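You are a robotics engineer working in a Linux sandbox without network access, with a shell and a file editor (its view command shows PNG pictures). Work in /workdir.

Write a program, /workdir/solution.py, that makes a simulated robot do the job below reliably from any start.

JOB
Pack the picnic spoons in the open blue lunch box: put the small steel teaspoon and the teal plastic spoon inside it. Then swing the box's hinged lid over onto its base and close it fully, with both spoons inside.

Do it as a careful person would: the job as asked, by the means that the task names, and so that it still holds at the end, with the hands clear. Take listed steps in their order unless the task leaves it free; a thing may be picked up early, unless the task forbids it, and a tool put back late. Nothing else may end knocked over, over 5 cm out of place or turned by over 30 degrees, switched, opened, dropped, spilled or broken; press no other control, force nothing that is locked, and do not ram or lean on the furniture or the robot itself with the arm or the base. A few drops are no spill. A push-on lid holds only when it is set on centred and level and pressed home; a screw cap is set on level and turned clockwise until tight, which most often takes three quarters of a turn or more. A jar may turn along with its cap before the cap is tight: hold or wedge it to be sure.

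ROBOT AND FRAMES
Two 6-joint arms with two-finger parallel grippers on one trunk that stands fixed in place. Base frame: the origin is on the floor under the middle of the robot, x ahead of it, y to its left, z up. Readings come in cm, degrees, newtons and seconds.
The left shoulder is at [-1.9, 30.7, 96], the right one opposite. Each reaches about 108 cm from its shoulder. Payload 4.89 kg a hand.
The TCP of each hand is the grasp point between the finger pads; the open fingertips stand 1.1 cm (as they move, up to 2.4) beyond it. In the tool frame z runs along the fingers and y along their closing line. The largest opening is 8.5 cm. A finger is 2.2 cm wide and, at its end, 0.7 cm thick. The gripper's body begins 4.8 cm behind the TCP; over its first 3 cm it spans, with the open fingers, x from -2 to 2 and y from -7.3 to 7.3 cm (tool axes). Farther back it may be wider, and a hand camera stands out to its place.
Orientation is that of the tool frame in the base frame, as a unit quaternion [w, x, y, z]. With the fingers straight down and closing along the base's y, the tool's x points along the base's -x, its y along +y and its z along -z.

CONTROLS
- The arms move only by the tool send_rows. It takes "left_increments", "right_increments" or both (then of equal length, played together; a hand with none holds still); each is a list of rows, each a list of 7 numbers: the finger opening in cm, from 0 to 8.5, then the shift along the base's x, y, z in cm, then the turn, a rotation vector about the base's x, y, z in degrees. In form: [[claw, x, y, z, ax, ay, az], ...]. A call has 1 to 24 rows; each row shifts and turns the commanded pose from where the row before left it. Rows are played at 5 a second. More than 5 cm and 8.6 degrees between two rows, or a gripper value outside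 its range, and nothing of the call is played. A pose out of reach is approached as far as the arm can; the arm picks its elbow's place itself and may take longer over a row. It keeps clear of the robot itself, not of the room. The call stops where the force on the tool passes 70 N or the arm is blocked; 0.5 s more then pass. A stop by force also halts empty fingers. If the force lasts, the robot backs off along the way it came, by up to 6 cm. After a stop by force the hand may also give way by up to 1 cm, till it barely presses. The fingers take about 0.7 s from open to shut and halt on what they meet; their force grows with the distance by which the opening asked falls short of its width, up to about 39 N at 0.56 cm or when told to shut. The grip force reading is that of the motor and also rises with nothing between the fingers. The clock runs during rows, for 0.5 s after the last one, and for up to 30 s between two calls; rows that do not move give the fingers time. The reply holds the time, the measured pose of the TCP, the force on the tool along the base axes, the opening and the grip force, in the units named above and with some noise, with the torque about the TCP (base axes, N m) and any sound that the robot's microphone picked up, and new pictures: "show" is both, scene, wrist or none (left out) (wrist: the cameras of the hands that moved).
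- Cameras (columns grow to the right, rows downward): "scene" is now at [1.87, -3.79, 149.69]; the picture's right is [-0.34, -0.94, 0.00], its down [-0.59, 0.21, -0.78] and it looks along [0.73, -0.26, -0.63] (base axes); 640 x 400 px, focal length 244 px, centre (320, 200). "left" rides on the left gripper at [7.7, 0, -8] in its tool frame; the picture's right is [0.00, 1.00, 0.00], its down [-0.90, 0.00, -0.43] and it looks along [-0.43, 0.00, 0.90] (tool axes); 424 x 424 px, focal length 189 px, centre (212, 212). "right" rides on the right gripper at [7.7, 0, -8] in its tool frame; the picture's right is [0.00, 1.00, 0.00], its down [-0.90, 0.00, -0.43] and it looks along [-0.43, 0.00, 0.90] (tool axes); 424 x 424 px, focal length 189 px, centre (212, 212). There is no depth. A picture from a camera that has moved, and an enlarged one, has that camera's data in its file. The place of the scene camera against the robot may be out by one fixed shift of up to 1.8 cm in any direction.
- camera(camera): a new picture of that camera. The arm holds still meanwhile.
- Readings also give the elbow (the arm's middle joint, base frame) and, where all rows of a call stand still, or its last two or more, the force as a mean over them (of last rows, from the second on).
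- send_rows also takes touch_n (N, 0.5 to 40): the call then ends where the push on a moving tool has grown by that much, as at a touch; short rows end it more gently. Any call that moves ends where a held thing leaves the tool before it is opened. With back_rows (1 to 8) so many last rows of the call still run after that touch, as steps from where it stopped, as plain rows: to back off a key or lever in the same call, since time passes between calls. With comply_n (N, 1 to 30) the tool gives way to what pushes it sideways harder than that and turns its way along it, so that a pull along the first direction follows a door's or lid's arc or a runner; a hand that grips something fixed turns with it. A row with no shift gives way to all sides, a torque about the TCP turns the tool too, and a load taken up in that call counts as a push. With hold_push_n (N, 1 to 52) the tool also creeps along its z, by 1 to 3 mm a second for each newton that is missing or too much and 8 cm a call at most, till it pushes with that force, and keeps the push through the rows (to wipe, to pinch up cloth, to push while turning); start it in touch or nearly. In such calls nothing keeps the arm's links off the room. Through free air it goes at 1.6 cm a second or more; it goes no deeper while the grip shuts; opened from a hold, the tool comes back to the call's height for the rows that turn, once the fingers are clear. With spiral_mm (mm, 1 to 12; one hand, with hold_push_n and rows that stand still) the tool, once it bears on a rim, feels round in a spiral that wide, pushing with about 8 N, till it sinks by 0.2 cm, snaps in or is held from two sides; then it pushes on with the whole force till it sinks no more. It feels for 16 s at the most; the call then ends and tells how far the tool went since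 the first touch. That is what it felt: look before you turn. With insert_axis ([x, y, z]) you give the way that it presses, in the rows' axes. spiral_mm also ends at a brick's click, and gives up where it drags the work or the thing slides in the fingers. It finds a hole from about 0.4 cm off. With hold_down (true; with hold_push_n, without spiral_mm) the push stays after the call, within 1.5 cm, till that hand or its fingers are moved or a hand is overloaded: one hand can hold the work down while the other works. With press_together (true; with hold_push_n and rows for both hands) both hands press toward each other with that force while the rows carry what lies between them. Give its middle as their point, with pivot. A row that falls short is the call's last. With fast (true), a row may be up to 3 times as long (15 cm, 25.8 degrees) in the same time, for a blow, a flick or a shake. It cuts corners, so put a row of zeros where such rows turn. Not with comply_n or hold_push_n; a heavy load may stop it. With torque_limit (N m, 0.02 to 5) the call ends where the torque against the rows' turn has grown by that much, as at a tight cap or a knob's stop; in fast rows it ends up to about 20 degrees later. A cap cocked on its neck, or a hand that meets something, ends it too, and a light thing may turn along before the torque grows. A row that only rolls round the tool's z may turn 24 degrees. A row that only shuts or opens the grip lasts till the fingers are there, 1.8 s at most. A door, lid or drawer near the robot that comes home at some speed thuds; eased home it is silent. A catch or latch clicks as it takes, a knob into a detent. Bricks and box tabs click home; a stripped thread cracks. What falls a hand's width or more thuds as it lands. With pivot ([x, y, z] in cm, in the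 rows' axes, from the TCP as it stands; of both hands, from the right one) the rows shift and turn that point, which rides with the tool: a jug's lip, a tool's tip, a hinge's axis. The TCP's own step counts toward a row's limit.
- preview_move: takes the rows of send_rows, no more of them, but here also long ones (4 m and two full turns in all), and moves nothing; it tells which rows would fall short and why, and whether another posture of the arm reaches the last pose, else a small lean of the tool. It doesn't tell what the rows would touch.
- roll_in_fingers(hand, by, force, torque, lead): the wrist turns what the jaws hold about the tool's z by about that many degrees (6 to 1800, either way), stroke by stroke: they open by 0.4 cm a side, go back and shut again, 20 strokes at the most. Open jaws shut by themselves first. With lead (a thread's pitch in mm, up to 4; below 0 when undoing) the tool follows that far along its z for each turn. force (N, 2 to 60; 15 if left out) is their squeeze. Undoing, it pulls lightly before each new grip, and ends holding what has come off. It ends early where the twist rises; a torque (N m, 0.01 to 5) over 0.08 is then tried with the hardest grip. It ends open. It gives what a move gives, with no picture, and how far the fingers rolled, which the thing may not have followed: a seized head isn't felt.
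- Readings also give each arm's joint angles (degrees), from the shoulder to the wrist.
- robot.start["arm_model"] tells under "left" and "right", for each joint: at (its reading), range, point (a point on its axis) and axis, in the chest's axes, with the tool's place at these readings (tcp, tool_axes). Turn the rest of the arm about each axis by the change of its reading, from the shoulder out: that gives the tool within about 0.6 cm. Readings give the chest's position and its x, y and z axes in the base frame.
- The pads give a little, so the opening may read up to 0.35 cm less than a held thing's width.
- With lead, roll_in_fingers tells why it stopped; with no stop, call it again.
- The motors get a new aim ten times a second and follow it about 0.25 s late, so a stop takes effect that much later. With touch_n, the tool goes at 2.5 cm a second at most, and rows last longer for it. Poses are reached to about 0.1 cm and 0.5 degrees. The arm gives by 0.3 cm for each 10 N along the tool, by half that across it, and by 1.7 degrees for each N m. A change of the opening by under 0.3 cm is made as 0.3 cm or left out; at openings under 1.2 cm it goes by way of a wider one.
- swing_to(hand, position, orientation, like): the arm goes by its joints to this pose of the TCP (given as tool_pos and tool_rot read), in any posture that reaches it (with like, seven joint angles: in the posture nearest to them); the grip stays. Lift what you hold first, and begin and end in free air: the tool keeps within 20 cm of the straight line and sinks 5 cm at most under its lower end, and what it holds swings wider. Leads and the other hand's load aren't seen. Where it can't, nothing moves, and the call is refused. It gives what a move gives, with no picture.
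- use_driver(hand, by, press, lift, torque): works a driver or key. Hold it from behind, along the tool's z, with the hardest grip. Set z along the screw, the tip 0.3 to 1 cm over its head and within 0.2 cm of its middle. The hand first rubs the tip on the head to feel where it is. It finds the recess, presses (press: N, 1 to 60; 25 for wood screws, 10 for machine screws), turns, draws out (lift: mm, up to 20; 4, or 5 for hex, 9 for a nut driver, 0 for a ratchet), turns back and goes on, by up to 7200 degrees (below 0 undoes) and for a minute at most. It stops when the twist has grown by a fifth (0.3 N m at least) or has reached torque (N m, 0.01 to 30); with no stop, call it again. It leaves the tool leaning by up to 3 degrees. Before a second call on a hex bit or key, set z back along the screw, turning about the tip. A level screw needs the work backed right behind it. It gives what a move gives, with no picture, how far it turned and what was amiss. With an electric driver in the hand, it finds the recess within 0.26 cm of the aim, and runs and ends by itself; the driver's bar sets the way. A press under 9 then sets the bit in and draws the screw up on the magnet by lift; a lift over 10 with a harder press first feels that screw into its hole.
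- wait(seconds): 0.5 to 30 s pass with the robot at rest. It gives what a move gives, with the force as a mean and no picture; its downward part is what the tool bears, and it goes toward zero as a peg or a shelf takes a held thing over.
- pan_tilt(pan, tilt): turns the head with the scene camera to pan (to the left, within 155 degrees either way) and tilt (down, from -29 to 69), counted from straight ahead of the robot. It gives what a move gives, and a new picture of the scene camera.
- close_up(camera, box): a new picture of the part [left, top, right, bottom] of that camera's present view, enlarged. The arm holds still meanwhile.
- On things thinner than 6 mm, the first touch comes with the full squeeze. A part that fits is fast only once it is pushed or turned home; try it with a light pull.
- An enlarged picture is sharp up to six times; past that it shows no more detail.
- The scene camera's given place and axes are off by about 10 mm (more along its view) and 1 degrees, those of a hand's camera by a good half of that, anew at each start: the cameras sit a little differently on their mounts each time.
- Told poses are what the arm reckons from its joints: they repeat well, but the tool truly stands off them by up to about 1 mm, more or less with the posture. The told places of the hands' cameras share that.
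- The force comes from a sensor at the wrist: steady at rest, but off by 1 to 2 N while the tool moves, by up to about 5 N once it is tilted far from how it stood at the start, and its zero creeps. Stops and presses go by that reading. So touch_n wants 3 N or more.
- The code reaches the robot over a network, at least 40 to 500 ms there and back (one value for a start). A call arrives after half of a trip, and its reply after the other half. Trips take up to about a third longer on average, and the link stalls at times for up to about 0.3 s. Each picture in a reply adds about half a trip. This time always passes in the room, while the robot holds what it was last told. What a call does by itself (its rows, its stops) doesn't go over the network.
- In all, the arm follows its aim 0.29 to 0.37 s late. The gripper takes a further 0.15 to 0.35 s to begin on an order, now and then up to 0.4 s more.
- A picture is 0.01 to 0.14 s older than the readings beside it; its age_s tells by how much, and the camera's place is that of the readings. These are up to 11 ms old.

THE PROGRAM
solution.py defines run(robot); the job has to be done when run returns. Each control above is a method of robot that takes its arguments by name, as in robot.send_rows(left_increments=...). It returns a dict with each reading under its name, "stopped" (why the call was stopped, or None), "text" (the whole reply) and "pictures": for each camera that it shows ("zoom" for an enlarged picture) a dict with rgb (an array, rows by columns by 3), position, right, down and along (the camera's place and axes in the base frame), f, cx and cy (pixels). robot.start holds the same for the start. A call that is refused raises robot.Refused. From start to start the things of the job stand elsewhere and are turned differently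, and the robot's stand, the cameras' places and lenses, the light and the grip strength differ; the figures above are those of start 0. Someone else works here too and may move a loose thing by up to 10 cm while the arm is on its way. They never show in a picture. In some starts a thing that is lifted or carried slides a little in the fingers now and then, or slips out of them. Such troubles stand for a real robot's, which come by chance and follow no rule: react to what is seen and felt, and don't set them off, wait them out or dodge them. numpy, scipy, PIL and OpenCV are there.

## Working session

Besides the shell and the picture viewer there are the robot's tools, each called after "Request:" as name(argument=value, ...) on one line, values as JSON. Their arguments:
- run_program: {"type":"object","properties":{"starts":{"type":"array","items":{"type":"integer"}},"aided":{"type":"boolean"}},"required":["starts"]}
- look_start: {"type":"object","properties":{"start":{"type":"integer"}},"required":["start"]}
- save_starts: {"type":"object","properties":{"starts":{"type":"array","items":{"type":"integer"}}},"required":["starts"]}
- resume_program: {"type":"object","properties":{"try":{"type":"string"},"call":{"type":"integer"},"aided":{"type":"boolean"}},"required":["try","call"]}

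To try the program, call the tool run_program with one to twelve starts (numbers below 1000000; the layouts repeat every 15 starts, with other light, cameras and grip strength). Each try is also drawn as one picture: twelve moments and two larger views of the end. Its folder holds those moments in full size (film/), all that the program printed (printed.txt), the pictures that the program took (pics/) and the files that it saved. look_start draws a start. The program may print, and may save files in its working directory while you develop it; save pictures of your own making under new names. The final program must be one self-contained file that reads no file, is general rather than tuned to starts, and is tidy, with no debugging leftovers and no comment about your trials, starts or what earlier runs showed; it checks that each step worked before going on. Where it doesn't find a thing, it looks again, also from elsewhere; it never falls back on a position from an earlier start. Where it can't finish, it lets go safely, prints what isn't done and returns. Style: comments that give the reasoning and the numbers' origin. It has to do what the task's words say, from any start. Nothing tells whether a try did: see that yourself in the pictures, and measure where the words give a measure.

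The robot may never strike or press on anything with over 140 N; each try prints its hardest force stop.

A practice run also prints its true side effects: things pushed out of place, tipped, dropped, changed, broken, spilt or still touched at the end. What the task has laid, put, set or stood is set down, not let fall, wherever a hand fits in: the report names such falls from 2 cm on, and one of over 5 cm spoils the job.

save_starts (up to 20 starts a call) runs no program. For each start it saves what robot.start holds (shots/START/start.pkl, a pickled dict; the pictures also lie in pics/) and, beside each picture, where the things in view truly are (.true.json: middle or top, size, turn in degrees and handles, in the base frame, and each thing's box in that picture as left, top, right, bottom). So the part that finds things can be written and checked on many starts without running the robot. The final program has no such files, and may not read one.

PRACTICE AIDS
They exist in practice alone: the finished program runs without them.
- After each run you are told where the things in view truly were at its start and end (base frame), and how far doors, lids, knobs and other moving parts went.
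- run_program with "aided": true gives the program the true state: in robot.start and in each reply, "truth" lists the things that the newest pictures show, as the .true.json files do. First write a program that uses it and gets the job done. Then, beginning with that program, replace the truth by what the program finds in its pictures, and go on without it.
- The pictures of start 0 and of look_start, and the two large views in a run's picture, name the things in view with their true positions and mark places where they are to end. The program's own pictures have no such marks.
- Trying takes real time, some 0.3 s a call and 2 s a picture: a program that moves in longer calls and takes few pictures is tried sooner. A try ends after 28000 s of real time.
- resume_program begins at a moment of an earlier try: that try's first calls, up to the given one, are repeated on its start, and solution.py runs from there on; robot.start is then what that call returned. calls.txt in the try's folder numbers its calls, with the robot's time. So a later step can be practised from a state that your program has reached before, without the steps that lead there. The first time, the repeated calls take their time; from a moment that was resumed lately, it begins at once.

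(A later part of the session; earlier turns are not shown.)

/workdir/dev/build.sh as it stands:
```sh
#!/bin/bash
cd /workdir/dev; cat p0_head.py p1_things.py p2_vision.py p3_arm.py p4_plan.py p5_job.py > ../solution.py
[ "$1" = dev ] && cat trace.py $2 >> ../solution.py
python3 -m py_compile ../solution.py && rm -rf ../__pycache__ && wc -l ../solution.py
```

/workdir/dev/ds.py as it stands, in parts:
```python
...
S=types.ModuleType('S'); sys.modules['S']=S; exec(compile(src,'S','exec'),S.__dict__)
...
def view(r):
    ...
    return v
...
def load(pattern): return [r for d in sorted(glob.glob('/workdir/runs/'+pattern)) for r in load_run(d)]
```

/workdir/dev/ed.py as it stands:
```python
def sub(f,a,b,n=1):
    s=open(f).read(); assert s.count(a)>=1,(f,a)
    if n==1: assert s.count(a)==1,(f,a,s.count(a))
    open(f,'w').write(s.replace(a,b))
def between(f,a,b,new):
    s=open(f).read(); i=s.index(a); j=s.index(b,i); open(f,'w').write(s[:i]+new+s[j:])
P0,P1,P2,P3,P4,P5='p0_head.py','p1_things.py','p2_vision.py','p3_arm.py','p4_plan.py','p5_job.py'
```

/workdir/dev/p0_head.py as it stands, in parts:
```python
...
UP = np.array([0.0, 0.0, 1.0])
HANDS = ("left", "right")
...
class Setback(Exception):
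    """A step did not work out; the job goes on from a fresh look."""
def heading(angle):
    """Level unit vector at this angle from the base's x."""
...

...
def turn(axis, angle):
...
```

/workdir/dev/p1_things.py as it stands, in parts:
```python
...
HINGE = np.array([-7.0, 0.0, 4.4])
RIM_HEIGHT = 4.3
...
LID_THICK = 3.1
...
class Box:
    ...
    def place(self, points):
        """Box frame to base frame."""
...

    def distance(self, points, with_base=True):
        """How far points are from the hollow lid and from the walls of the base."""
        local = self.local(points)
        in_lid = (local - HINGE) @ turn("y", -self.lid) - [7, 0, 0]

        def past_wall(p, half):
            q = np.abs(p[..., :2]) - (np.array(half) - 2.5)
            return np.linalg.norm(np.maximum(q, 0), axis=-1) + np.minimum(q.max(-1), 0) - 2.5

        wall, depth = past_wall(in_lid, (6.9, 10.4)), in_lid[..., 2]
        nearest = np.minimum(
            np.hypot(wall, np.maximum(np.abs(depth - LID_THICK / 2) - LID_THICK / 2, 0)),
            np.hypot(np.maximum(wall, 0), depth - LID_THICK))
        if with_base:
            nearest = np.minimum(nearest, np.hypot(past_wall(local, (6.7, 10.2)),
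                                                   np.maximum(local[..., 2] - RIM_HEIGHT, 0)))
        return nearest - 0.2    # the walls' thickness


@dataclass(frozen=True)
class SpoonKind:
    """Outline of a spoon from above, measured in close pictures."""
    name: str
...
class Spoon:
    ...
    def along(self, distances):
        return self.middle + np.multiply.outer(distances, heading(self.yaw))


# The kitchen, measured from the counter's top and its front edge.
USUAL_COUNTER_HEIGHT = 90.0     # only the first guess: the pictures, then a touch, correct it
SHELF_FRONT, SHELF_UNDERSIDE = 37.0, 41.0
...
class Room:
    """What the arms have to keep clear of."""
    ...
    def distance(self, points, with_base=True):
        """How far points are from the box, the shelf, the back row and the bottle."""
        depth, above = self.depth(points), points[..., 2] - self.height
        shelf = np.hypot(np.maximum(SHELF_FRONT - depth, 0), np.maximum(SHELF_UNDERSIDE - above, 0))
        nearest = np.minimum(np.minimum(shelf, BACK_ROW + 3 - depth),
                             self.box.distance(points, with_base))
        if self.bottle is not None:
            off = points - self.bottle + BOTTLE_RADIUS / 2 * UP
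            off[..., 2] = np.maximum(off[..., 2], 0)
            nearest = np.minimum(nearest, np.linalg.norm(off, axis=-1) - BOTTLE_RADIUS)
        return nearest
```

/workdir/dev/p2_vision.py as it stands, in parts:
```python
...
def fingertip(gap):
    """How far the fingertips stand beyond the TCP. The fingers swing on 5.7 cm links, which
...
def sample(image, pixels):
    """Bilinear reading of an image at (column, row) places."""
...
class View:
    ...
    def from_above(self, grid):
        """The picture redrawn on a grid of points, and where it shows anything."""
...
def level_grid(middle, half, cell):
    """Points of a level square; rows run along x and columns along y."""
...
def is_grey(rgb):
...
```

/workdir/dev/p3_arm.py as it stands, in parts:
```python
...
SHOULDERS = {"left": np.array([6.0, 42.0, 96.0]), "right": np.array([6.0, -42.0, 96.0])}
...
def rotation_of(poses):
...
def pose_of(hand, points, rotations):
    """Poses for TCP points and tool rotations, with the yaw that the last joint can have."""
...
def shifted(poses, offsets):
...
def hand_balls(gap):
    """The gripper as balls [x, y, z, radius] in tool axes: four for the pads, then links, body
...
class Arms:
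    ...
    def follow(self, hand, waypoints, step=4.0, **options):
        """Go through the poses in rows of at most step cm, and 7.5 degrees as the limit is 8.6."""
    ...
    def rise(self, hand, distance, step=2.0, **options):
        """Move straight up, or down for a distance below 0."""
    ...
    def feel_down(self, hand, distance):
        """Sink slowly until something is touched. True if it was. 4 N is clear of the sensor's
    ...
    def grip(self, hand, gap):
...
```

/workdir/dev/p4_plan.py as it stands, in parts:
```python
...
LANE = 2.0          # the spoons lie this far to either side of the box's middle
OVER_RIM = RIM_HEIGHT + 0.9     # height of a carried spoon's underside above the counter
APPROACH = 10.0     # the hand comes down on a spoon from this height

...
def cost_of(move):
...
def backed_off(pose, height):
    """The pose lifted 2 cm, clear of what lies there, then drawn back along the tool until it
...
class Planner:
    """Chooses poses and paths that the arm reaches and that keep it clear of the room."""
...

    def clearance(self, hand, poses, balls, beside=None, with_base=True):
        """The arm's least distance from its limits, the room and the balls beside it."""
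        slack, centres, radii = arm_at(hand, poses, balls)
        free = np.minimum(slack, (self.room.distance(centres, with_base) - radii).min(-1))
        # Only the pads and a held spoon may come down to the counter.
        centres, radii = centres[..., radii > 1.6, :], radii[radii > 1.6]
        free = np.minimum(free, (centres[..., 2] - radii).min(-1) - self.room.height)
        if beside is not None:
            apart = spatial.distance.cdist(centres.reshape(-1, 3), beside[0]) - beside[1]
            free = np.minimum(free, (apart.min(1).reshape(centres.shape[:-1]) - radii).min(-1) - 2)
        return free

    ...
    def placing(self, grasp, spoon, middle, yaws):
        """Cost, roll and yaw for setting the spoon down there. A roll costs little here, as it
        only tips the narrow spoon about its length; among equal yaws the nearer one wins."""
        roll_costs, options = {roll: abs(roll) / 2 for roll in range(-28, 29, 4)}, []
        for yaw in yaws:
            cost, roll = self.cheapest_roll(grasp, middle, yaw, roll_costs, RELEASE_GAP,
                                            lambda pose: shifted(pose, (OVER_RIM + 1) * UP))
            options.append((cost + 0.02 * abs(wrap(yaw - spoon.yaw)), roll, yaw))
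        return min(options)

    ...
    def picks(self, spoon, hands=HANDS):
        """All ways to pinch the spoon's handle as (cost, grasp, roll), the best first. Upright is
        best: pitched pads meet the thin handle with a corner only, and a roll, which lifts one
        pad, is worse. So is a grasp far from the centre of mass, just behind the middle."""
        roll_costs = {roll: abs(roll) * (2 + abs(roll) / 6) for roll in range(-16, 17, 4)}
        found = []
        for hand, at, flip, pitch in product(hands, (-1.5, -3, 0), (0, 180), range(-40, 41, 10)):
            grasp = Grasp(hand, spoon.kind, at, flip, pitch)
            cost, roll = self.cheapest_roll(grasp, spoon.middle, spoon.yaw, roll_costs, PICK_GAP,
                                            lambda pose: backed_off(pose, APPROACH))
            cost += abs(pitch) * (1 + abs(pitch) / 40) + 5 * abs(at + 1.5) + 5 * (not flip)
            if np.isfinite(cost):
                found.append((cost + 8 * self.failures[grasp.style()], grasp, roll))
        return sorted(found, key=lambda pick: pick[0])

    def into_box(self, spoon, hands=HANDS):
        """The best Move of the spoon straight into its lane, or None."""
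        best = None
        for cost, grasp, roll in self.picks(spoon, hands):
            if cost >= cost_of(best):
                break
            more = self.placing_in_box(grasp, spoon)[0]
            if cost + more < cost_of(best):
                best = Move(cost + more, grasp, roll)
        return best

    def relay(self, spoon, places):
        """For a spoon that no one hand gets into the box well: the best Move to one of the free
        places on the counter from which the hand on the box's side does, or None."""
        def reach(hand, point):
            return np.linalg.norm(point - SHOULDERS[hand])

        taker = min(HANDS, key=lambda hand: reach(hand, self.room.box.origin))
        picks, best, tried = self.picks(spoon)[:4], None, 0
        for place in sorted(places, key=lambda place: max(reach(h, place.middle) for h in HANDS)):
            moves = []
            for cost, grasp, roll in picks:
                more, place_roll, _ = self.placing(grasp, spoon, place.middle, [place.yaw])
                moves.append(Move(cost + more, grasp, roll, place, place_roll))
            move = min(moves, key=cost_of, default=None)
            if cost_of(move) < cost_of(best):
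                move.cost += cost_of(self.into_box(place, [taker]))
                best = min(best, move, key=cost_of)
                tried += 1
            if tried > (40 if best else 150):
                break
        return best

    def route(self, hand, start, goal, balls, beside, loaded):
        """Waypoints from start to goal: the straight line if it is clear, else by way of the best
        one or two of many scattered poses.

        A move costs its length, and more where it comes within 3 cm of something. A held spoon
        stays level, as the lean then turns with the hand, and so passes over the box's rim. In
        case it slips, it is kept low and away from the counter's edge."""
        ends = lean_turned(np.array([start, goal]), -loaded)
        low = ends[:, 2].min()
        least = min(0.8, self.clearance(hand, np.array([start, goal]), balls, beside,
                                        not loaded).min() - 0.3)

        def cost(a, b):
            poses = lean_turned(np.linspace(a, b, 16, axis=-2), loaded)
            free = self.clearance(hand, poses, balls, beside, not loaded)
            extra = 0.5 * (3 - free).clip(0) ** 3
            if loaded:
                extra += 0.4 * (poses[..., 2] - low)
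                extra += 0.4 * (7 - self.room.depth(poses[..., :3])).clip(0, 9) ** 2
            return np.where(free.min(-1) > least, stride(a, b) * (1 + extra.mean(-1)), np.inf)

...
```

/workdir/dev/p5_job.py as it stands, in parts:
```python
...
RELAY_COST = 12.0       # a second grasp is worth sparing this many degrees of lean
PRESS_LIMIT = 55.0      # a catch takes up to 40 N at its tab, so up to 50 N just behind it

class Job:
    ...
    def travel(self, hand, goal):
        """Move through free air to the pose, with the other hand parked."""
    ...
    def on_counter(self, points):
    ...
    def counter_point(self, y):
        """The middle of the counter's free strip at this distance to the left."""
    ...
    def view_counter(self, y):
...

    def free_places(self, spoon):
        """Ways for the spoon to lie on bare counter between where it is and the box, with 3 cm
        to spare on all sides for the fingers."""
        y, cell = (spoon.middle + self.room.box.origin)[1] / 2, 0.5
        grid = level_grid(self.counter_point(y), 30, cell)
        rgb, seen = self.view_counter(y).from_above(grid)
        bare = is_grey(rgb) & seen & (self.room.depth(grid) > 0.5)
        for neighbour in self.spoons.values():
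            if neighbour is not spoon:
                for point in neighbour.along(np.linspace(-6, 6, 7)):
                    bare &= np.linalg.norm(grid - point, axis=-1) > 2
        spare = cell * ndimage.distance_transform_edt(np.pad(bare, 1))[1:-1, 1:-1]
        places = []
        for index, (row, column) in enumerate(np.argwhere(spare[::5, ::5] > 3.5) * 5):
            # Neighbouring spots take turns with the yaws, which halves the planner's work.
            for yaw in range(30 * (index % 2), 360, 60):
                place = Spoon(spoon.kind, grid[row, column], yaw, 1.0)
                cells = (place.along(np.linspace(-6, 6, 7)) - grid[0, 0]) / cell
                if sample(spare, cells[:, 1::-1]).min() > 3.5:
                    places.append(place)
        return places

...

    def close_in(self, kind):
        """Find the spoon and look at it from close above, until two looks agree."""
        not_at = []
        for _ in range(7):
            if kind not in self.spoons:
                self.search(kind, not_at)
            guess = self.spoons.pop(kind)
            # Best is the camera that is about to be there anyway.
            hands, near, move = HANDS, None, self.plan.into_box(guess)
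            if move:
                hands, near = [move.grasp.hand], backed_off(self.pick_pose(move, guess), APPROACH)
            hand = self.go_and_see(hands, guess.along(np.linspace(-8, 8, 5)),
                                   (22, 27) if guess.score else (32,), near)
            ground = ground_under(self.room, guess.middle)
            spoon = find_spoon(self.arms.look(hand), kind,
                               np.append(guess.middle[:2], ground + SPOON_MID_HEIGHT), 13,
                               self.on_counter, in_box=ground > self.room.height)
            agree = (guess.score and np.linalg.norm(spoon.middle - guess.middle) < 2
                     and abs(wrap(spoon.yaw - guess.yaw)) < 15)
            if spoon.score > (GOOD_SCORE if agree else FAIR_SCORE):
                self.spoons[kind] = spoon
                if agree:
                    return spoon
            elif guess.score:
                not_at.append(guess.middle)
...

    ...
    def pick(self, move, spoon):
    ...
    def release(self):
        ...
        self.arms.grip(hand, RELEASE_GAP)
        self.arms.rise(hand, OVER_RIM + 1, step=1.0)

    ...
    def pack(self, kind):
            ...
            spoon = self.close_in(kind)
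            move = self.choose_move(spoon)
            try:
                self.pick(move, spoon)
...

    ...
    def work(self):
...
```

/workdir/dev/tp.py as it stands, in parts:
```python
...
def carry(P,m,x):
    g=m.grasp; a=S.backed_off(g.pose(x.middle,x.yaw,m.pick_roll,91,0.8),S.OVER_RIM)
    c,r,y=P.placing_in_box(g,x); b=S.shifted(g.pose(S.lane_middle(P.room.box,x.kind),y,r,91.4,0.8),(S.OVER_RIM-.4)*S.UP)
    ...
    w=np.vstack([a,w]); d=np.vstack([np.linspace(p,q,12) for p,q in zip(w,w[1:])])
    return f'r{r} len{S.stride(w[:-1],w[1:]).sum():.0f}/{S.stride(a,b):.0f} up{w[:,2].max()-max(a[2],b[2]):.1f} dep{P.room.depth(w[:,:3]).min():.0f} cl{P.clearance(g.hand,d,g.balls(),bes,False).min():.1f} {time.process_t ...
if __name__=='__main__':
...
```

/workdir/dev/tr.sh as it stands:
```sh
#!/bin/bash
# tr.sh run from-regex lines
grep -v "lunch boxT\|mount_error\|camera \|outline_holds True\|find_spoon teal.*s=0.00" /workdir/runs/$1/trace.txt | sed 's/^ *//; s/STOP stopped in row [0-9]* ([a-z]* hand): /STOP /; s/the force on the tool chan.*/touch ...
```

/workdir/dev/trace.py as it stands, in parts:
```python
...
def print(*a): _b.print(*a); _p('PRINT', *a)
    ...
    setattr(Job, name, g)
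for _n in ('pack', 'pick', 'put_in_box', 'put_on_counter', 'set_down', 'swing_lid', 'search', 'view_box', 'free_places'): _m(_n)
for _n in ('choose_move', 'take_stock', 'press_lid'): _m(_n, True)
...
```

```bash
cd /workdir/dev; ./tr.sh 011_start13 "^pack" 400 | sed -n '/^pack t 5/,/set_down t 154/p' | head -70; echo; ./tr.sh 011_start4 "^pack" 400 | grep -A11 "choose_move" | grep -v "^pick" | head -50
```

```text
pack t 57.6
search t 57.6
#35 t62.5 l n10 [70.61, 21.27, 128.26] Fz -0.2 gap 2.21  
find_spoon teal[65.6 30.8 91.7] -80 s=0.95
#37 t69.2 l n18 [45.02, 32.07, 125.92] Fz -0.1 gap 2.21  
#38 t73.9 r n20 [61.73, 30.25, 106.23] Fz 0.0 gap 0.0  
find_spoon teal[65.8 30.7 91.7] -80 s=0.96
free_places t 73.9
#40 t80.4 r n20 [44.95, -42.0, 126.04] Fz 0.7 gap 0.0  
#41 t82.5 l n6 [57.52, 19.43, 124.3] Fz -1.1 gap 2.21  
choose_move -> move 14 left at-1.5 f180 p0 r0,0 teal[62.4 -2.3 91.7] -90 s=1.00  1 h=91.00
pick t 82.5
#43 t90.4 l n1 [57.51, 19.42, 124.3] Fz -1.1 gap 3.19  
#44 t95.9 l n24 [63.51, 29.02, 108.73] Fz 0.4 gap 3.19  
#45 t98.2 l n8 [65.52, 32.26, 103.51] Fz 0.5 gap 3.19  
#46 t100.0 l n5 [65.56, 32.14, 95.45] Fz 0.1 gap 3.19  
#47 t102.3 l n10 [65.58, 32.14, 93.4] Fz 0.9 gap 3.19 STOP touch
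#48 t103.3 l n1 [65.56, 32.13, 93.57] Fz 0.3 gap 3.19  
#49 t104.8 l n1 [65.56, 32.13, 93.58] Fz 0.5 gap 0.84  
TRUE teal [65.8, 30.6, 91.7] -81.0 2
#50 t106.8 l n6 [65.56, 32.12, 98.74] Fz -0.8 gap 0.84  
TRUE teal [65.8, 30.6, 96.9] -81.0 2
put_on_counter t 106.8
#51 t110.5 l n13 [62.34, -0.76, 98.6] Fz 0.5 gap 0.84  
TRUE teal [62.3, -2.3, 96.7] -91.0 2
set_down t 110.5
#52 t115.1 l n21 [62.45, -0.74, 93.57] Fz 1.6 gap 0.84 STOP touch
TRUE teal [62.4, -2.3, 91.7] -91.0 2
#53 t116.0 l n1 [62.43, -0.73, 93.87] Fz -0.4 gap 0.84  
TRUE teal [62.4, -2.3, 92.0] -91.0 2
#54 t117.4 l n1 [62.44, -0.73, 93.86] Fz -0.1 gap 2.21  
TRUE teal [62.4, -2.2, 91.7] -91.0 3
#55 t119.5 l n7 [62.42, -0.72, 100.13] Fz -0.2 gap 2.21  
#56 t125.3 l n24 [44.92, 31.86, 126.01] Fz -1.0 gap 2.21  
#57 t129.2 r n15 [62.38, 3.67, 105.64] Fz 0.5 gap 0.0  
find_spoon teal[62.5 -2.2 91.7] -90 s=0.98
choose_move -> move 14 right at-1.5 f180 p0 r0,0.0 None  1 h=91.00
pick t 129.2
#59 t132.1 r n1 [62.34, 3.59, 105.66] Fz 0.9 gap 3.19  
#60 t133.2 r n2 [62.49, -0.67, 103.41] Fz 0.4 gap 3.19  
#61 t134.9 r n5 [62.55, -0.64, 95.39] Fz 0.7 gap 3.19  
#62 t137.3 r n10 [62.55, -0.63, 93.38] Fz 1.7 gap 3.19 STOP touch
#63 t138.3 r n1 [62.55, -0.64, 93.52] Fz 0.7 gap 3.19  
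#64 t139.8 r n1 [62.55, -0.64, 93.52] Fz 0.9 gap 0.84  
TRUE teal [62.5, -2.2, 91.7] -92.0 3
#65 t141.9 r n7 [62.72, -0.65, 98.77] Fz 0.1 gap 0.84  
TRUE teal [62.7, -2.2, 96.2] -91.0 8
put_in_box t 141.9
#66 t144.5 r n9 [79.07, -7.37, 98.7] Fz 0.3 gap 0.84  
TRUE teaspoon [84.2, -11.9, 92.1] -133.0 18
TRUE teal [77.6, -8.0, 96.3] -140.0 12
TRUE lunch box lid [90.8, -18.3, 102.0] 105.0 None
TRUE lunch box [82.6, -10.6, 93.1] -133.0 0
outline_holds False
view_box t 144.5
#68 t149.5 r n18 [76.2, -10.83, 124.92] Fz 0.2 gap 0.84  
TRUE teal [77.0, -12.0, 122.5] -76.0 13
find_box box[ 82.7 -10.7  91.3] 137.0 lid 104 0.97
#70 t154.5 r n17 [82.57, -8.38, 98.68] Fz 0.2 gap 0.84  
TRUE teal [81.3, -9.0, 96.3] -135.0 14
set_down t 154.5

choose_move -> move 130 left at-3.0 f180 p30 r-12,0.0 None  0 h=90.93
#23 t49.9 l n1 [44.96, 31.86, 125.83] Fz -0.3 gap 3.2  
#24 t53.6 r n15 [44.94, -42.01, 125.92] Fz -0.9 gap 0.0  
#25 t59.1 l n24 [91.74, 13.9, 104.02] Fz -0.3 gap 3.2  
#26 t60.9 l n5 [92.57, 8.76, 95.96] Fz -0.3 gap 3.2  
#27 t63.4 l n15 [92.6, 8.75, 93.93] Fz 0.9 gap 3.2 STOP touch
#28 t64.4 l n1 [92.59, 8.75, 93.93] Fz 5.1 gap 3.2  
#29 t65.9 l n1 [92.55, 8.8, 93.79] Fz 4.4 gap 0.0  
TRUE teaspoon [92.1, 4.0, 91.7] -107.0 6
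#30 t66.9 l n1 [92.58, 8.72, 94.15] Fz -0.6 gap 0.0 STOP the held thing left the tool; the commanded p 
TRUE teaspoon [92.1, 4.0, 91.7] -107.0 5
--
choose_move -> move 72 left at-1.5 f0 p-30 r0,0.0 None  0 h=90.93
#39 t93.2 l n15 [80.19, 21.94, 103.51] Fz 0.3 gap 3.2  
#40 t95.0 l n5 [84.84, 21.51, 95.55] Fz 0.6 gap 3.2  
#41 t97.4 l n15 [84.89, 21.5, 93.54] Fz 1.3 gap 3.2 STOP touch
#42 t98.3 l n1 [84.86, 21.52, 93.67] Fz 0.4 gap 3.2  
#43 t99.9 l n1 [84.86, 21.52, 93.67] Fz 0.5 gap 0.8  
TRUE teal [87.1, 21.2, 91.7] -6.0 1
#44 t101.8 l n6 [82.99, 21.81, 98.87] Fz 0.2 gap 0.8  
TRUE teal [85.2, 21.5, 96.9] -6.0 0
put_in_box t 101.8
#45 t106.7 l n17 [89.28, -13.97, 98.92] Fz 0.0 gap 0.8  
--
choose_move -> move 133 left at-3.0 f0 p-30 r12,0.0 None  1 h=90.92
#59 t136.2 l n1 [45.01, 31.94, 125.94] Fz -0.1 gap 3.16  
#60 t139.9 r n15 [44.97, -41.98, 125.93] Fz -0.9 gap 0.0  
#61 t144.7 l n16 [92.18, 13.99, 104.15] Fz -0.4 gap 3.16  
#62 t147.3 l n5 [92.79, 8.79, 95.84] Fz 0.4 gap 3.16  
#63 t149.6 l n10 [92.8, 8.84, 93.92] Fz 1.0 gap 3.16 STOP touch
#64 t150.5 l n1 [92.79, 8.85, 93.92] Fz 5.4 gap 3.16  
#65 t152.2 l n1 [92.78, 8.86, 93.78] Fz 3.7 gap 0.0  
TRUE teaspoon [92.1, 3.9, 91.7] -107.0 7
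#66 t153.3 l n1 [92.82, 8.78, 94.13] Fz -0.5 gap 0.0 STOP the held thing left the tool; the commanded p 
TRUE teaspoon [92.2, 3.9, 91.7] -108.0 5
--
choose_move -> move 144 left at-3.0 f180 p30 r-12,0.0 None  1 h=90.92
#78 t190.5 r n15 [44.95, -41.97, 125.94] Fz -1.1 gap 0.0  
#79 t196.0 l n24 [92.47, 13.37, 104.09] Fz -0.1 gap 3.2  
#80 t197.8 l n5 [93.09, 8.49, 95.92] Fz 0.3 gap 3.2  
#81 t200.2 l n10 [93.09, 8.57, 93.93] Fz 0.8 gap 3.2 STOP touch
#82 t201.1 l n1 [93.08, 8.58, 93.93] Fz 5.1 gap 3.2  
#83 t202.6 l n1 [93.13, 8.6, 93.79] Fz 3.0 gap 0.0  
TRUE teaspoon [92.4, 3.7, 91.7] -108.0 6
#84 t203.6 l n1 [93.13, 8.59, 94.09] Fz -0.7 gap 0.0 STOP the held thing left the tool; the commanded p 
TRUE teaspoon [92.5, 3.7, 91.7] -108.0 5
#85 t205.2 l n1 [93.13, 8.59, 94.09] Fz -0.7 gap 3.2  
--
choose_move -> move 150 left at-3.0 f0 p-30 r12,0.0 None  1 h=90.92
#95 t236.7 r n15 [45.04, -41.95, 126.1] Fz -0.8 gap 0.0  
```

```bash
cd /workdir/dev; cat > holds.py <<'E'
import re,glob,sys,os,numpy as np
num=r'-?\d+\.?\d*'
for d in sorted(glob.glob('/workdir/runs/'+sys.argv[1])):
    if not os.path.exists(d+'/trace.txt'): continue
    L=open(d+'/trace.txt').read().split('\n'); cur=None; out=[]; T={}; step=''
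    for i,l in enumerate(L):
        if l and l[0]!=' ': step=l.split()[0]
        m=re.match(r'\s+#(\d+) t(\S+) (.) n(\d+) \[(.*?)\] Fz (\S+) gap (\S+)(.*)',l)
        if not m: continue
        for k in L[i+1:i+6]:
            if 'TRUE' not in k: break
            if 'spoon' in k: T[k.split()[1][:4]]=[float(x) for x in re.findall(num,k)]
        p=np.array([float(x) for x in m[5].split(',')]); g=float(m[7]); t=float(m[2])
        if cur is None and 0.3<g<1.5 and step=='pick' and T:
            name=min(T,key=lambda n:np.linalg.norm(np.array(T[n][:3])-p)); cur=dict(n=name,t=t,h=m[3],dz=T[name][2]-p[2],p=p,dist=0,s=[],r=np.linalg.norm(np.array(T[name][:3])-p))
        elif cur and m[3]==cur['h']:
            cur['dist']+=np.linalg.norm(p-cur['p']); cur['p']=p
            if 'left the tool' in m[8] or g<0.3: out.append(f"{cur['n']} SLIP@{step} t{t-cur['t']:.0f} d{cur['dist']:.0f} z{p[2]-93.5:.1f}"); cur=None
            elif g>1.5:
                mx=max(cur['s'],key=lambda x:abs(x[0]),default=(0,0))
                out.append(f"{cur['n']}"+(f" dz{mx[0]:.1f} tilt{mx[1]:.0f}" if abs(mx[0])>0.35 else '')); cur=None
            elif p[2]>96: cur['s'].append((T[cur['n']][2]-p[2]-cur['dz'],T[cur['n']][4]))
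    print(os.path.basename(d),' | '.join(out))
E
python3 holds.py '0[01][0189]_*'
```

```text
008_start0 teas | teal
009_start1 teas dz-1.0 tilt38
009_start2 teas dz0.6 tilt19 | teal | teal
009_start3 teas | teal | teal
009_start4 
009_start5 teas SLIP@pick t2 d5 z5.2
009_start6 teas dz0.4 tilt11 | teal SLIP@pick t2 d4 z4.3 | teal dz-0.7 tilt25
009_start7 teas SLIP@pick t2 d6 z5.6
010_start10 teas | teal SLIP@put_in_box t4 d15 z12.8 | teas | teal | teas | teas | teas | teas SLIP@pick t2 d6 z5.6
010_start11 teas SLIP@pick t2 d6 z5.6 | teal SLIP@put_on_counter t5 d35 z3.0 | teas | teal
010_start12 teas | teal
010_start13 teal SLIP@pick t2 d6 z5.7 | teal | teal
010_start14 teas | teal
010_start4 teal
010_start8 teas | teal
010_start9 teal | teas | teas | teas | teas
011_start10 teas SLIP@pick t2 d5 z5.1 | teal | teas
011_start12 teas | teas | teal
011_start13 teas | teal | teal dz-0.8 tilt8
011_start4 teal
011_start5 teas | teal | teal
011_start9 teas | teal
```

```bash
cd /workdir/dev; python3 - <<'E'
from ed import *
# carry higher; no with_base flag
between(P1,"    def distance(self, points, with_base=True):\n        \"\"\"How far points are from the hollow","\n\n@dataclass(frozen",'''    def distance(self, points):
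        """How far points are from the walls of the base and from the hollow lid."""
        local = self.local(points)
        in_lid = (local - HINGE) @ turn("y", -self.lid) - [7, 0, 0]

        def past_wall(p, half):
            q = np.abs(p[..., :2]) - (np.array(half) - 2.5)
            return np.linalg.norm(np.maximum(q, 0), axis=-1) + np.minimum(q.max(-1), 0) - 2.5

        base = np.hypot(past_wall(local, (6.7, 10.2)), np.maximum(local[..., 2] - RIM_HEIGHT, 0))
        wall, depth = past_wall(in_lid, (6.9, 10.4)), in_lid[..., 2]
        lid_wall = np.hypot(wall, np.maximum(np.abs(depth - LID_THICK / 2) - LID_THICK / 2, 0))
        lid_top = np.hypot(np.maximum(wall, 0), depth - LID_THICK)
        return np.minimum(base, np.minimum(lid_wall, lid_top)) - 0.2    # the walls' thickness
''')
sub(P1,"def distance(self, points, with_base=True):","def distance(self, points):")
sub(P1,"""BACK_ROW + 3 - depth),
                             self.box.distance(points, with_base))""","BACK_ROW + 3 - depth), self.box.distance(points))")
sub(P4,"beside=None, with_base=True):","beside=None):")
sub(P4,"self.room.distance(centres, with_base)","self.room.distance(centres)")
sub(P4,"""balls, beside,
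                                        not loaded).min() - 0.3)""","balls, beside).min() - 0.3)")
sub(P4,"balls, beside, not loaded)","balls, beside)")
sub(P4,"""as the lean then turns with the hand, and so passes over the box's rim. In
        case it slips, it is kept low and away from the counter's edge.""","""as the lean then turns with the hand. In case it slips, it is kept low and
        away from the counter's edge.""")
between(P4,"OVER_RIM =","APPROACH =","""# A spoon is carried this high. Its bowl still clears the rim if it tips by 25 degrees in the grip.
CARRY_HEIGHT = RIM_HEIGHT + 3.0
""")
sub(P4,"(OVER_RIM + 1) * UP","CARRY_HEIGHT * UP")
sub(P5,"OVER_RIM + 1,","CARRY_HEIGHT,")
sub(P5,"OVER_RIM","CARRY_HEIGHT",0)
sub(P4,"for roll in range(-16, 17, 4)}","for roll in range(-8, 9, 4)}")
sub(P4,"roll: abs(roll) * (2 + abs(roll) / 6)","roll: 3 * abs(roll)")
sub(P4,"cost += abs(pitch) * (1 + abs(pitch) / 40) + 5 * abs(at + 1.5) + 5 * (not flip)","""cost += abs(pitch) * (1 + abs(pitch) / 40 + abs(roll) / 8)
            cost += 5 * abs(at + 1.5) + 5 * (not flip)""")
sub(P4,"""    def into_box(self""",'''    def pick_cost(self, spoon):
        return min((pick[0] for pick in self.picks(spoon)), default=np.inf)

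    def into_box(self''')
sub(P4,'''    def relay(self, spoon, places):
        """For a spoon that no one hand gets into the box well: the best Move to one of the free
        places on the counter from which the hand on the box's side does, or None."""
        def reach(hand, point):
            return np.linalg.norm(point - SHOULDERS[hand])

''','''    def relay(self, spoon, spots, spare):
        """For a spoon that no one hand gets into the box well: the best Move to one of the spots
        on the counter from which the hand on the box's side does, or None. spare tells how much
        bare counter there is around points; the fingers want 3.5 cm."""
        def reach(hand, point):
            return np.linalg.norm(point - SHOULDERS[hand])

        # Neighbouring spots take turns with the yaws, which halves the work.
        places = [Spoon(spoon.kind, spot, yaw, 1.0)
                  for index, spot in enumerate(spots[spare(spots) > 3.5])
                  for yaw in range(30 * (index % 2), 360, 60)]
        places = [place for place in places if spare(place.spine()).min() > 3.5]
''')
sub(P4,"""    def route(self""",'''    def slide(self, spoon, spare):
        """For a spoon that is hard to pinch where it lies: a hand, its pose with the shut
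        fingertips on the spoon, and the shift that draws it to a better place; or None."""
        shifts, here = [], self.pick_cost(spoon)
        for distance, angle in product((5, 8, 12), range(0, 360, 30)):
            shift = distance * heading(angle)
            sweep = np.linspace(spoon.spine(), spoon.spine() + shift, 7)
            off_box = self.room.distance(sweep).min(1)
            if (off_box.min() > min(off_box[0], 2) - 0.3 and spare(sweep[-1]).min() > 3
                    and spare(sweep[4]).min() > 1):
                cost = self.pick_cost(replace(spoon, middle=spoon.middle + shift)) + distance
                shifts += [(cost, shift)] if cost < here - 10 else []

        leans = [(0, 0)] + [size * heading(angle)[:2] for size in (10, 20, 30, 40)
                            for angle in range(0, 360, 30)]
        turns = np.array([[0, 0, 0, yaw, *lean] for lean in leans for yaw in range(0, 360, 45)])
        rotations, best = rotation_of(turns), (np.inf, None)
        # A leaning fingertip bears with its lower edge.
        bearing = np.insert(-(6 * rotations[:, 2, :2]).clip(-1, 1) * [0.8, 0.5], 2, fingertip(0), 1)
        for hand, at in product(HANDS, (-5, -3, -1, 4.5)):      # on the handle, or in the bowl
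            poses = pose_of(hand, spoon.along(at) - np.einsum("nij,nj->ni", rotations, bearing),
                            rotations)
            raised = shifted(poses, APPROACH * rotations[..., 2] / rotations[:, 2:, 2])
            free = self.clearance(hand, np.linspace(poses, raised, 4), hand_balls(0)).min(0)
            poses, free = poses[free > 0.6], free[free > 0.6]
            for cost, shift in sorted(shifts, key=lambda option: option[0])[:6 * bool(len(poses))]:
                way = np.linspace(poses, poses + [*shift, 0, 0, 0], 4)
                least = np.minimum(free, self.clearance(hand, way, hand_balls(0)).min(0))
                costs = (cost + np.linalg.norm(poses[:, 4:], axis=1) + abs(at + 3)
                         + np.where(least > 0.6, 10 * (2.5 - least).clip(0), np.inf))
                if costs.min() < best[0]:
                    best = costs.min(), (hand, poses[costs.argmin()], shift)
        return best[1]

    def route(self''')
sub(P1,"""        return self.middle + np.multiply.outer(distances, heading(self.yaw))
""","""        return self.middle + np.multiply.outer(distances, heading(self.yaw))

    def spine(self):
        return self.along(np.linspace(-6, 6, 7))
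""")
between(P5,"    def free_places(","    def close_in",'''    def bare_counter(self, spoon):
        """Spots on the counter between the spoon and the box, and a function that tells how much
        bare counter there is around points, were the spoon away."""
        y, cell = (spoon.middle + self.room.box.origin)[1] / 2, 0.5
        grid = level_grid(self.counter_point(y), 36, cell)
        rgb, seen = self.view_counter(y).from_above(grid)
        bare = is_grey(rgb) & seen
        for lying in (spoon, *self.spoons.values()):
            under = np.linalg.norm(grid[:, :, None] - lying.spine(), axis=-1).min(-1) < 2.5
            bare[under] = lying.kind is spoon.kind
        spare = cell * ndimage.distance_transform_edt(np.pad(bare & self.on_counter(grid), 1))
        return (grid[::5, ::5].reshape(-1, 3),
                lambda points: sample(spare, 1 + (points - grid[0, 0])[..., 1::-1] / cell))

    def choose_move(self, spoon):
        """Straight into the box, unless that takes far more lean than a pick alone does."""
        move = self.plan.into_box(spoon)
        if cost_of(move) > self.plan.pick_cost(spoon) + 2 * RELAY_COST:
            relayed = self.plan.relay(spoon, *self.bare_counter(spoon))
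            if cost_of(relayed) + RELAY_COST < cost_of(move):
                return relayed
        if move is None:
            raise Setback(f"no hand can take the {spoon.kind.name} where it lies")
        return move

    def slide(self, spoon):
        """Draw the spoon to a better place under a fingertip. False if there is no way to."""
        plan = self.plan.slide(spoon, self.bare_counter(spoon)[1])
        if plan is None:
            return False
        arms, (hand, pose, shift) = self.arms, plan
        arms.grip(hand, 0.0)
        self.travel(hand, backed_off(pose, APPROACH))
        arms.follow(hand, [backed_off(pose, 2)], step=2.0)
        if arms.feel_down(hand, 3.0 + self.height_doubt):
            arms.rise(hand, -0.15)      # 5 N more: the rubber pad grips better than the counter
            arms.follow(hand, [shifted(arms.pose(hand), shift)], step=0.6)
            self.spoons[spoon.kind] = replace(spoon, middle=spoon.middle + shift)
        pose = arms.pose(hand)
        arms.follow(hand, [backed_off(pose, 2), backed_off(pose, CARRY_HEIGHT)], step=2.0)
        return True

''')
sub(P5,"""            move = self.choose_move(spoon)
            try:""","""            if self.plan.pick_cost(spoon) > HARD_PICK and self.slide(spoon):
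                continue
            move = self.choose_move(spoon)
            try:""")
sub(P5,"PRESS_LIMIT =","HARD_PICK = 50.0        # the cost of 30 degrees of pitch; from here on a pinch is unsure\nPRESS_LIMIT =")
sub('trace.py',"'free_places')","'bare_counter', 'slide')")
E
./build.sh dev; python3 tp.py
cat > t8.py <<'E'
from ds import *
import time
np.set_printoptions(precision=1,suppress=True)
D=load('011_start4'); r=[r for r in D if r['step']=='search'][0]
class R: start={f'{h}_finger_gap':0 for h in S.HANDS}
J=S.Job(R); J.room=S.Room(np.array([78.6,0,91]),S.heading(-3.5),91.,S.Box(np.array([92.4,-13.6,91.1]),-101.1,105),np.array([101.3,-49.7,111.8])); J.plan=S.Planner(J.room)
J.spoons={S.STEEL:S.Spoon(S.STEEL,np.array([92,4,91.7]),-105,1),S.TEAL:S.Spoon(S.TEAL,np.array([87.1,21.3,91.7]),-6,1)}
v=view(r); J.view_counter=lambda y: v
for k,sp in list(J.spoons.items()):
    t=time.time(); spots,spare=J.bare_counter(sp); s=J.plan.slide(sp,spare); print(J.plan.pick_cost(sp),s,time.time()-t)
    if s:
        sp=S.replace(sp,middle=sp.middle+s[2]); print(' ',J.plan.pick_cost(sp),J.plan.into_box(sp))
    m=J.plan.relay(sp,spots,spare); print('  ',m,time.time()-t)
    if m: print('  ',J.plan.into_box(m.place))
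E
python3 t8.py | sed 's/kind=SpoonKind([^)]*)//g'
```

```text
1600 ../solution.py
inf ('left', array([ 93.1,   7.2,  94.2,  -0. ,  10. , -17.3]), array([-6.9,  4. ,  0. ])) 2.5970351696014404
  17.0 Move(cost=np.float64(85.52101136450288), grasp=Grasp(hand='left', , at=-3, flip=180, pitch=30), pick_roll=0, place=None, place_roll=0.0)
   Move(cost=np.float64(93.99756834066093), grasp=Grasp(hand='left', , at=-1.5, flip=0, pitch=0), pick_roll=4, place=Spoon(, middle=array([90.3, 10.6, 91.7]), yaw=0, score=1.0), place_roll=-16) 7.48395562171936
   Move(cost=np.float64(66.89756834066092), grasp=Grasp(hand='right', , at=-1.5, flip=180, pitch=30), pick_roll=0, place=None, place_roll=0.0)
5.0 None 1.6218137741088867
   Move(cost=np.float64(77.68219291394274), grasp=Grasp(hand='left', , at=-1.5, flip=0, pitch=0), pick_roll=0, place=Spoon(, middle=array([88.3, 14.2, 91.7]), yaw=60, score=1.0), place_roll=-8) 6.433336973190308
   Move(cost=np.float64(67.36219291394275), grasp=Grasp(hand='right', , at=-3, flip=180, pitch=20), pick_roll=0, place=None, place_roll=0.0)Traceback (most recent call last):
  File "/workdir/dev/tp.py", line 24, in <module>
    out+=f' | {m.cost:.0f} {m.grasp.hand[0]} at{m.grasp.at} f{m.grasp.flip} p{m.grasp.pitch} r{m.pick_roll} '+carry(P,m,x) if m else ' | none'
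                                                                                                              ~~~~~^^^^^^^
  File "/workdir/dev/tp.py", line 12, in carry
    g=m.grasp; a=S.backed_off(g.pose(x.middle,x.yaw,m.pick_roll,91,0.8),S.OVER_RIM)
                                                                        ^^^^^^^^^^
AttributeError: module 'S' has no attribute 'OVER_RIM'
```

```bash
cd /workdir/dev; sed -i 's/OVER_RIM/CARRY_HEIGHT/g; s/,bes,False)/,bes)/' tp.py; python3 tp.py | cut -c1-190
```

```text
0: | 12 r at-1.5 f180 p0 r0 r12 len25/25 up0.0 dep13 cl2.1 0.0s | 15 r at-1.5 f180 p0 r0 r-8 len50/50 up0.0 dep7 cl2.1 0.0s | lid r [0. 0.] press r [0. 0.]
1: | 11 l at-1.5 f180 p0 r0 r-12 len29/29 up0.0 dep10 cl2.3 0.0s | 11 l at-1.5 f180 p0 r0 r12 len35/35 up0.0 dep10 cl2.4 0.0s | lid r [0. 0.] press r [0. 0.]
2: | 11 r at-1.5 f180 p0 r0 r-12 len43/38 up0.0 dep5 cl2.2 0.8s | 43 r at-1.5 f180 p-20 r0 r-12 len66/58 up0.0 dep11 cl1.9 0.7s | lid r [8. 2.] press r [0. 0.]
3: | 12 r at-1.5 f180 p0 r0 r-12 len29/29 up0.0 dep7 cl2.1 0.0s | 28 l at-1.5 f180 p10 r0 r-12 len44/44 up0.0 dep11 cl2.1 0.0s | lid r [0. 0.] press r [0. 0.]
4: | none | 76 l at-1.5 f0 p-30 r0 r-12 len49/37 up0.0 dep-7 cl1.4 0.7s | lid r [23.  8.] press r [15.  4.]
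5: | 23 r at-1.5 f180 p10 r0 r-12 len31/27 up0.0 dep15 cl2.1 0.8s | 43 r at-1.5 f180 p-20 r0 r-12 len49/47 up0.0 dep11 cl2.2 0.6s | lid l [ 26. -19.] press r [0. 0.]
6: | 11 r at-1.5 f180 p0 r0 r12 len33/32 up0.0 dep5 cl2.2 0.6s | 24 l at-1.5 f180 p10 r0 r-12 len61/56 up0.0 dep17 cl2.2 0.4s | lid r [0. 0.] press r [0. 0.]
7: | 24 r at-1.5 f180 p-10 r0 r12 len28/26 up0.0 dep9 cl2.4 0.5s | 18 l at-1.5 f180 p0 r0 r12 len45/43 up0.0 dep11 cl2.1 0.6s | lid r [0. 0.] press r [0. 0.]
8: | 11 r at-1.5 f180 p0 r0 r12 len32/32 up0.0 dep9 cl2.4 0.0s | 12 r at-1.5 f180 p0 r0 r12 len41/41 up0.0 dep14 cl2.2 0.0s | lid r [0. 0.] press r [0. 0.]
9: | 53 r at-1.5 f180 p0 r8 r-12 len44/22 up13.5 dep9 cl0.8 1.2s | 15 l at-1.5 f180 p0 r0 r-8 len40/31 up0.0 dep19 cl1.9 0.7s | lid r [0. 0.] press r [0. 0.]
10: | 37 l at0 f180 p-10 r0 r12 len58/23 up0.0 dep6 cl0.4 1.1s | 23 r at-1.5 f180 p10 r0 r12 len52/39 up7.0 dep1 cl1.2 0.7s | lid r [0. 0.] press r [0. 0.]
11: | 25 l at-1.5 f180 p0 r0 r-20 len44/44 up0.0 dep15 cl2.1 0.0s | 49 r at0 f180 p-20 r0 r12 len50/50 up0.0 dep8 cl2.1 0.0s | lid r [8. 2.] press r [0. 0.]
12: | 79 l at-3 f0 p-30 r0 r12 len59/45 up0.0 dep-0 cl1.8 0.7s | 31 r at-1.5 f180 p-10 r0 r-8 len32/26 up0.0 dep4 cl1.9 0.6s | lid l [ 26. -19.] press r [0. 0.]
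13: | 12 l at-1.5 f180 p0 r0 r-12 len38/35 up0.0 dep2 cl2.2 0.7s | 66 r at-1.5 f180 p-20 r-4 r12 len41/41 up0.0 dep8 cl2.2 0.0s | lid r [ 8. -2.] press r [0. 0.]
14: | 42 l at-3 f0 p-10 r0 r12 len35/17 up0.0 dep4 cl0.9 0.7s | 13 l at-1.5 f180 p0 r0 r12 len42/36 up0.0 dep6 cl1.9 0.7s | lid r [7. 3.] press r [0. 0.]
```

Request:
run_program(starts=[4,1,2,7], aided=true)

```text
start 4: the program ran to its end; ended at 464 s after 186 calls; force stops 0; side effects: none; picture: runs/012_start4/film.png
truly, at the start (base frame, cm): teaspoon middle [91.9, 4.1, 91.7], turned -105.0 degrees; lunch box top [92.3, -13.2, 91.4], turned -11.0 degrees; teal plastic spoon middle [87.1, 21.3, 91.6], turned -6.0 degrees; lunch box lid middle [94.4, -2.3, 102.0], turned to 105.0 degrees (shut 0.0, open 105.0)
truly, at the end (base frame, cm): lunch box lid middle [92.2, -13.4, 97.7], turned to -0.0 degrees (shut 0.0, open 105.0)
truly, parts that move: lunch box lid turns from 0 (shut) to 105 (open) degrees: 105 at the start, -0 to 105 on the way, -0 at the end; top dish cupboard drawer slides from 0 (shut) to 475 (open) mm: 0 at the start, 0 to 0 on the way, 0 at the end; second dish cupboard drawer slides from 0 (shut) to 475 (open) mm: 0 at the start, 0 to 0 on the way, 0 at the end; left dish cupboard cupboard door turns from 0 (shut) to 94 (open) degrees: 0 at the start, 0 to 0 on the way, 0 at the end
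Trying again: no hand can take the steel teaspoon where it lies.
Trying again: the fingers missed the teal spoon.
Trying again: no hand can take the steel teaspoon where it lies.
Trying again: no hand can take the steel teaspoon where it lies.
Trying again: no hand can take the steel teaspoon where it lies.
Trying again: no hand can take the steel teaspoon where it lies.
Done: both spoons are in the lunch box and its lid is latched.

start 1: the program ran to its end; ended at 138 s after 75 calls; force stops 0; side effects: none; picture: runs/012_start1/film.png
truly, at the start (base frame, cm): teaspoon middle [69.4, 21.5, 91.7], turned -175.0 degrees; lunch box top [65.9, -5.2, 91.4], turned -176.0 degrees; teal plastic spoon middle [72.2, 30.4, 91.7], turned -179.0 degrees; lunch box lid middle [66.7, -16.4, 102.0], turned to 105.0 degrees (shut 0.0, open 105.0)
truly, at the end (base frame, cm): teal plastic spoon middle [65.7, -3.2, 92.1], turned -176.0 degrees; lunch box lid middle [65.8, -5.0, 97.7], turned to -0.0 degrees (shut 0.0, open 105.0)
truly, parts that move: lunch box lid turns from 0 (shut) to 105 (open) degrees: 105 at the start, -0 to 105 on the way, -0 at the end; top dish cupboard drawer slides from 0 (shut) to 475 (open) mm: 0 at the start, 0 to 0 on the way, 0 at the end; second dish cupboard drawer slides from 0 (shut) to 475 (open) mm: 0 at the start, 0 to 0 on the way, 0 at the end; left dish cupboard cupboard door turns from 0 (shut) to 94 (open) degrees: 0 at the start, 0 to 0 on the way, 0 at the end
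Done: both spoons are in the lunch box and its lid is latched.

start 2: the program ran to its end; ended at 219 s after 99 calls; force stops 0; side effects: none; picture: runs/012_start2/film.png
truly, at the start (base frame, cm): teaspoon middle [58.4, 6.5, 91.7], turned -42.0 degrees; lunch box top [80.9, -24.5, 91.4], turned -23.0 degrees; teal plastic spoon middle [64.2, 28.6, 91.7], turned -168.0 degrees; lunch box lid middle [85.3, -14.2, 102.0], turned to 105.0 degrees (shut 0.0, open 105.0)
truly, at the end (base frame, cm): lunch box lid middle [80.9, -24.6, 97.7], turned to -0.0 degrees (shut 0.0, open 105.0); lid middle [81.0, -41.4, 112.0], turned -178.0 degrees; water bottle middle [81.0, -41.4, 101.6], turned -178.0 degrees
truly, parts that move: lunch box lid turns from 0 (shut) to 105 (open) degrees: 105 at the start, -0 to 105 on the way, -0 at the end; top dish cupboard drawer slides from 0 (shut) to 475 (open) mm: 0 at the start, 0 to 0 on the way, 0 at the end; left dish cupboard cupboard door turns from 0 (shut) to 94 (open) degrees: 0 at the start, 0 to 0 on the way, 0 at the end; second dish cupboard drawer slides from 0 (shut) to 475 (open) mm: 0 at the start, 0 to 0 on the way, 0 at the end
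Done: both spoons are in the lunch box and its lid is latched.

start 7: the program ran to its end; ended at 150 s after 78 calls; force stops 0; side effects: none; picture: runs/012_start7/film.png
truly, at the start (base frame, cm): teaspoon middle [81.8, 1.3, 91.7], turned 166.0 degrees; teal plastic spoon middle [72.5, 22.3, 91.7], turned 107.0 degrees; lunch box lid middle [61.3, -14.0, 102.0], turned to 105.0 degrees (shut 0.0, open 105.0)
truly, at the end (base frame, cm): lunch box lid middle [71.4, -19.1, 97.7], turned to -0.0 degrees (shut 0.0, open 105.0)
truly, parts that move: lunch box lid turns from 0 (shut) to 105 (open) degrees: 105 at the start, 0 to 105 on the way, -0 at the end; top dish cupboard drawer slides from 0 (shut) to 475 (open) mm: 0 at the start, 0 to 0 on the way, 0 at the end; left dish cupboard cupboard door turns from 0 (shut) to 94 (open) degrees: 0 at the start, 0 to 0 on the way, 0 at the end; second dish cupboard drawer slides from 0 (shut) to 475 (open) mm: 0 at the start, 0 to 0 on the way, 0 at the end
Done: both spoons are in the lunch box and its lid is latched.
```

```bash
cd /workdir/dev; ./tr.sh 012_start4 "^pack" 900 | grep -v "^#\|find_box\|take_stock\|TRUE lunch\|^put_\|^set_\|^search" | head -90
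```

```text
pack t 15.7
find_spoon stee[91.9  4.2 91.6] -102 s=0.85
find_spoon teal[86.9 21.3 91.6] -6 s=0.95
find_spoon stee[91.8  4.5 91.6] -101 s=0.73
slide t 31.1
bare_counter t 31.1
PRINT Trying again: no hand can take the steel teaspoon where it lies.
find_spoon stee[101.  -16.6  92.4] 80 s=0.06
pack t 46.4
find_spoon teal[87.3 21.3 91.6] -6 s=0.98
bare_counter t 57.0
choose_move -> move 80 left at-1.5 f0 p-30 r0,0.0 None  0 h=90.93
pick t 62.5
TRUE teal [91.1, 14.8, 91.7] -15.0 5
TRUE teal [91.1, 14.8, 91.7] -15.0 6
PRINT Trying again: the fingers missed the teal spoon.
find_spoon stee[ 82.5 -11.1  92.2] -99 s=0.23
pack t 84.5
find_spoon stee[92.   4.3 91.6] -103 s=0.78
slide t 90.0
bare_counter t 90.0
PRINT Trying again: no hand can take the steel teaspoon where it lies.
find_spoon stee[100.7 -16.5  92.4] 79 s=0.05
pack t 101.7
find_spoon teal[90.8 14.8 91.6] -15 s=0.88
find_spoon teal[91.2 14.8 91.6] -14 s=1.00
bare_counter t 116.1
choose_move -> move 87 left at-1.5 f0 p-30 r0,0.0 None  0 h=90.93
pick t 119.7
TRUE teal [91.1, 14.7, 91.7] -15.0 2
TRUE teal [88.2, 15.4, 99.0] -14.0 2
TRUE teal [91.6, -15.3, 99.2] -11.0 15
TRUE teal [91.6, -15.3, 99.1] -11.0 15
TRUE teal [91.6, -15.3, 99.2] -11.0 15
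TRUE teal [91.6, -15.3, 92.2] -11.0 15
TRUE teal [91.6, -15.3, 92.5] -11.0 15
TRUE teal [91.5, -15.4, 92.1] -11.0 1
TRUE teal [91.5, -15.4, 92.1] -11.0 0
find_spoon stee[ 82.7 -10.8  92.3] 79 s=0.27
find_spoon teal[ 91.6 -15.5  92.3] -12 s=0.97
pack t 154.4
find_spoon stee[92.1  4.4 91.6] -103 s=0.72
slide t 160.3
bare_counter t 160.3
PRINT Trying again: no hand can take the steel teaspoon where it lies.
find_spoon stee[101.4 -13.1  92.5] -100 s=0.06
find_spoon teal[ 91.5 -15.6  92.5] -11 s=0.99
pack t 172.9
find_spoon stee[92.   4.3 91.6] -103 s=0.70
slide t 185.6
bare_counter t 185.6
PRINT Trying again: no hand can take the steel teaspoon where it lies.
find_spoon stee[100.9 -16.5  92.4] 79 s=0.08
find_spoon teal[ 91.6 -15.5  92.4] -11 s=0.97
pack t 197.8
find_spoon stee[92.   4.3 91.6] -104 s=0.85
slide t 204.3
bare_counter t 204.3
TRUE teaspoon [91.9, 4.1, 91.7] -105.0 4
TRUE teaspoon [91.9, 4.1, 91.7] -105.0 5
TRUE teaspoon [91.7, 4.2, 91.7] -105.0 18
find_spoon stee[91.7  4.3 91.6] -104 s=0.83
find_spoon stee[92.   4.5 91.6] -102 s=0.71
slide t 258.2
bare_counter t 258.2
PRINT Trying again: no hand can take the steel teaspoon where it lies.
find_spoon stee[100.9 -16.5  92.4] 79 s=0.08
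find_spoon teal[ 91.6 -15.6  92.4] -11 s=0.97
pack t 271.5
find_spoon stee[91.7  4.3 91.6] -105 s=0.82
slide t 276.7
bare_counter t 276.7
TRUE teaspoon [91.8, 4.2, 91.7] -105.0 15
TRUE teaspoon [91.8, 4.2, 91.7] -105.0 14
TRUE teaspoon [86.8, 13.1, 91.7] -101.0 18
find_spoon stee[86.8 12.9 91.6] -101 s=0.87
find_spoon stee[86.7 12.8 91.6] -102 s=0.87
bare_counter t 317.2
choose_move -> move 96 left at-1.5 f0 p0 r4,-16 stee[90.4 10.2 91.6] 0 s=1.00  1 h=90.92
pick t 321.5
TRUE teaspoon [86.9, 13.1, 91.7] -101.0 16
TRUE teaspoon [86.5, 13.1, 99.0] -100.0 16
TRUE teaspoon [89.9, 10.3, 99.1] 1.0 4
TRUE teaspoon [89.9, 10.3, 91.9] 1.0 4
TRUE teaspoon [89.9, 10.3, 91.8] 1.0 4
TRUE teaspoon [89.9, 10.3, 92.1] 1.0 4
TRUE teaspoon [89.8, 10.2, 91.7] 1.0 0
find_spoon stee[89.8 10.1 91.6] 3 s=0.88
bare_counter t 373.6
choose_move -> move 59 right at-3.0 f180 p20 r0,0.0 None  1 h=90.92
```

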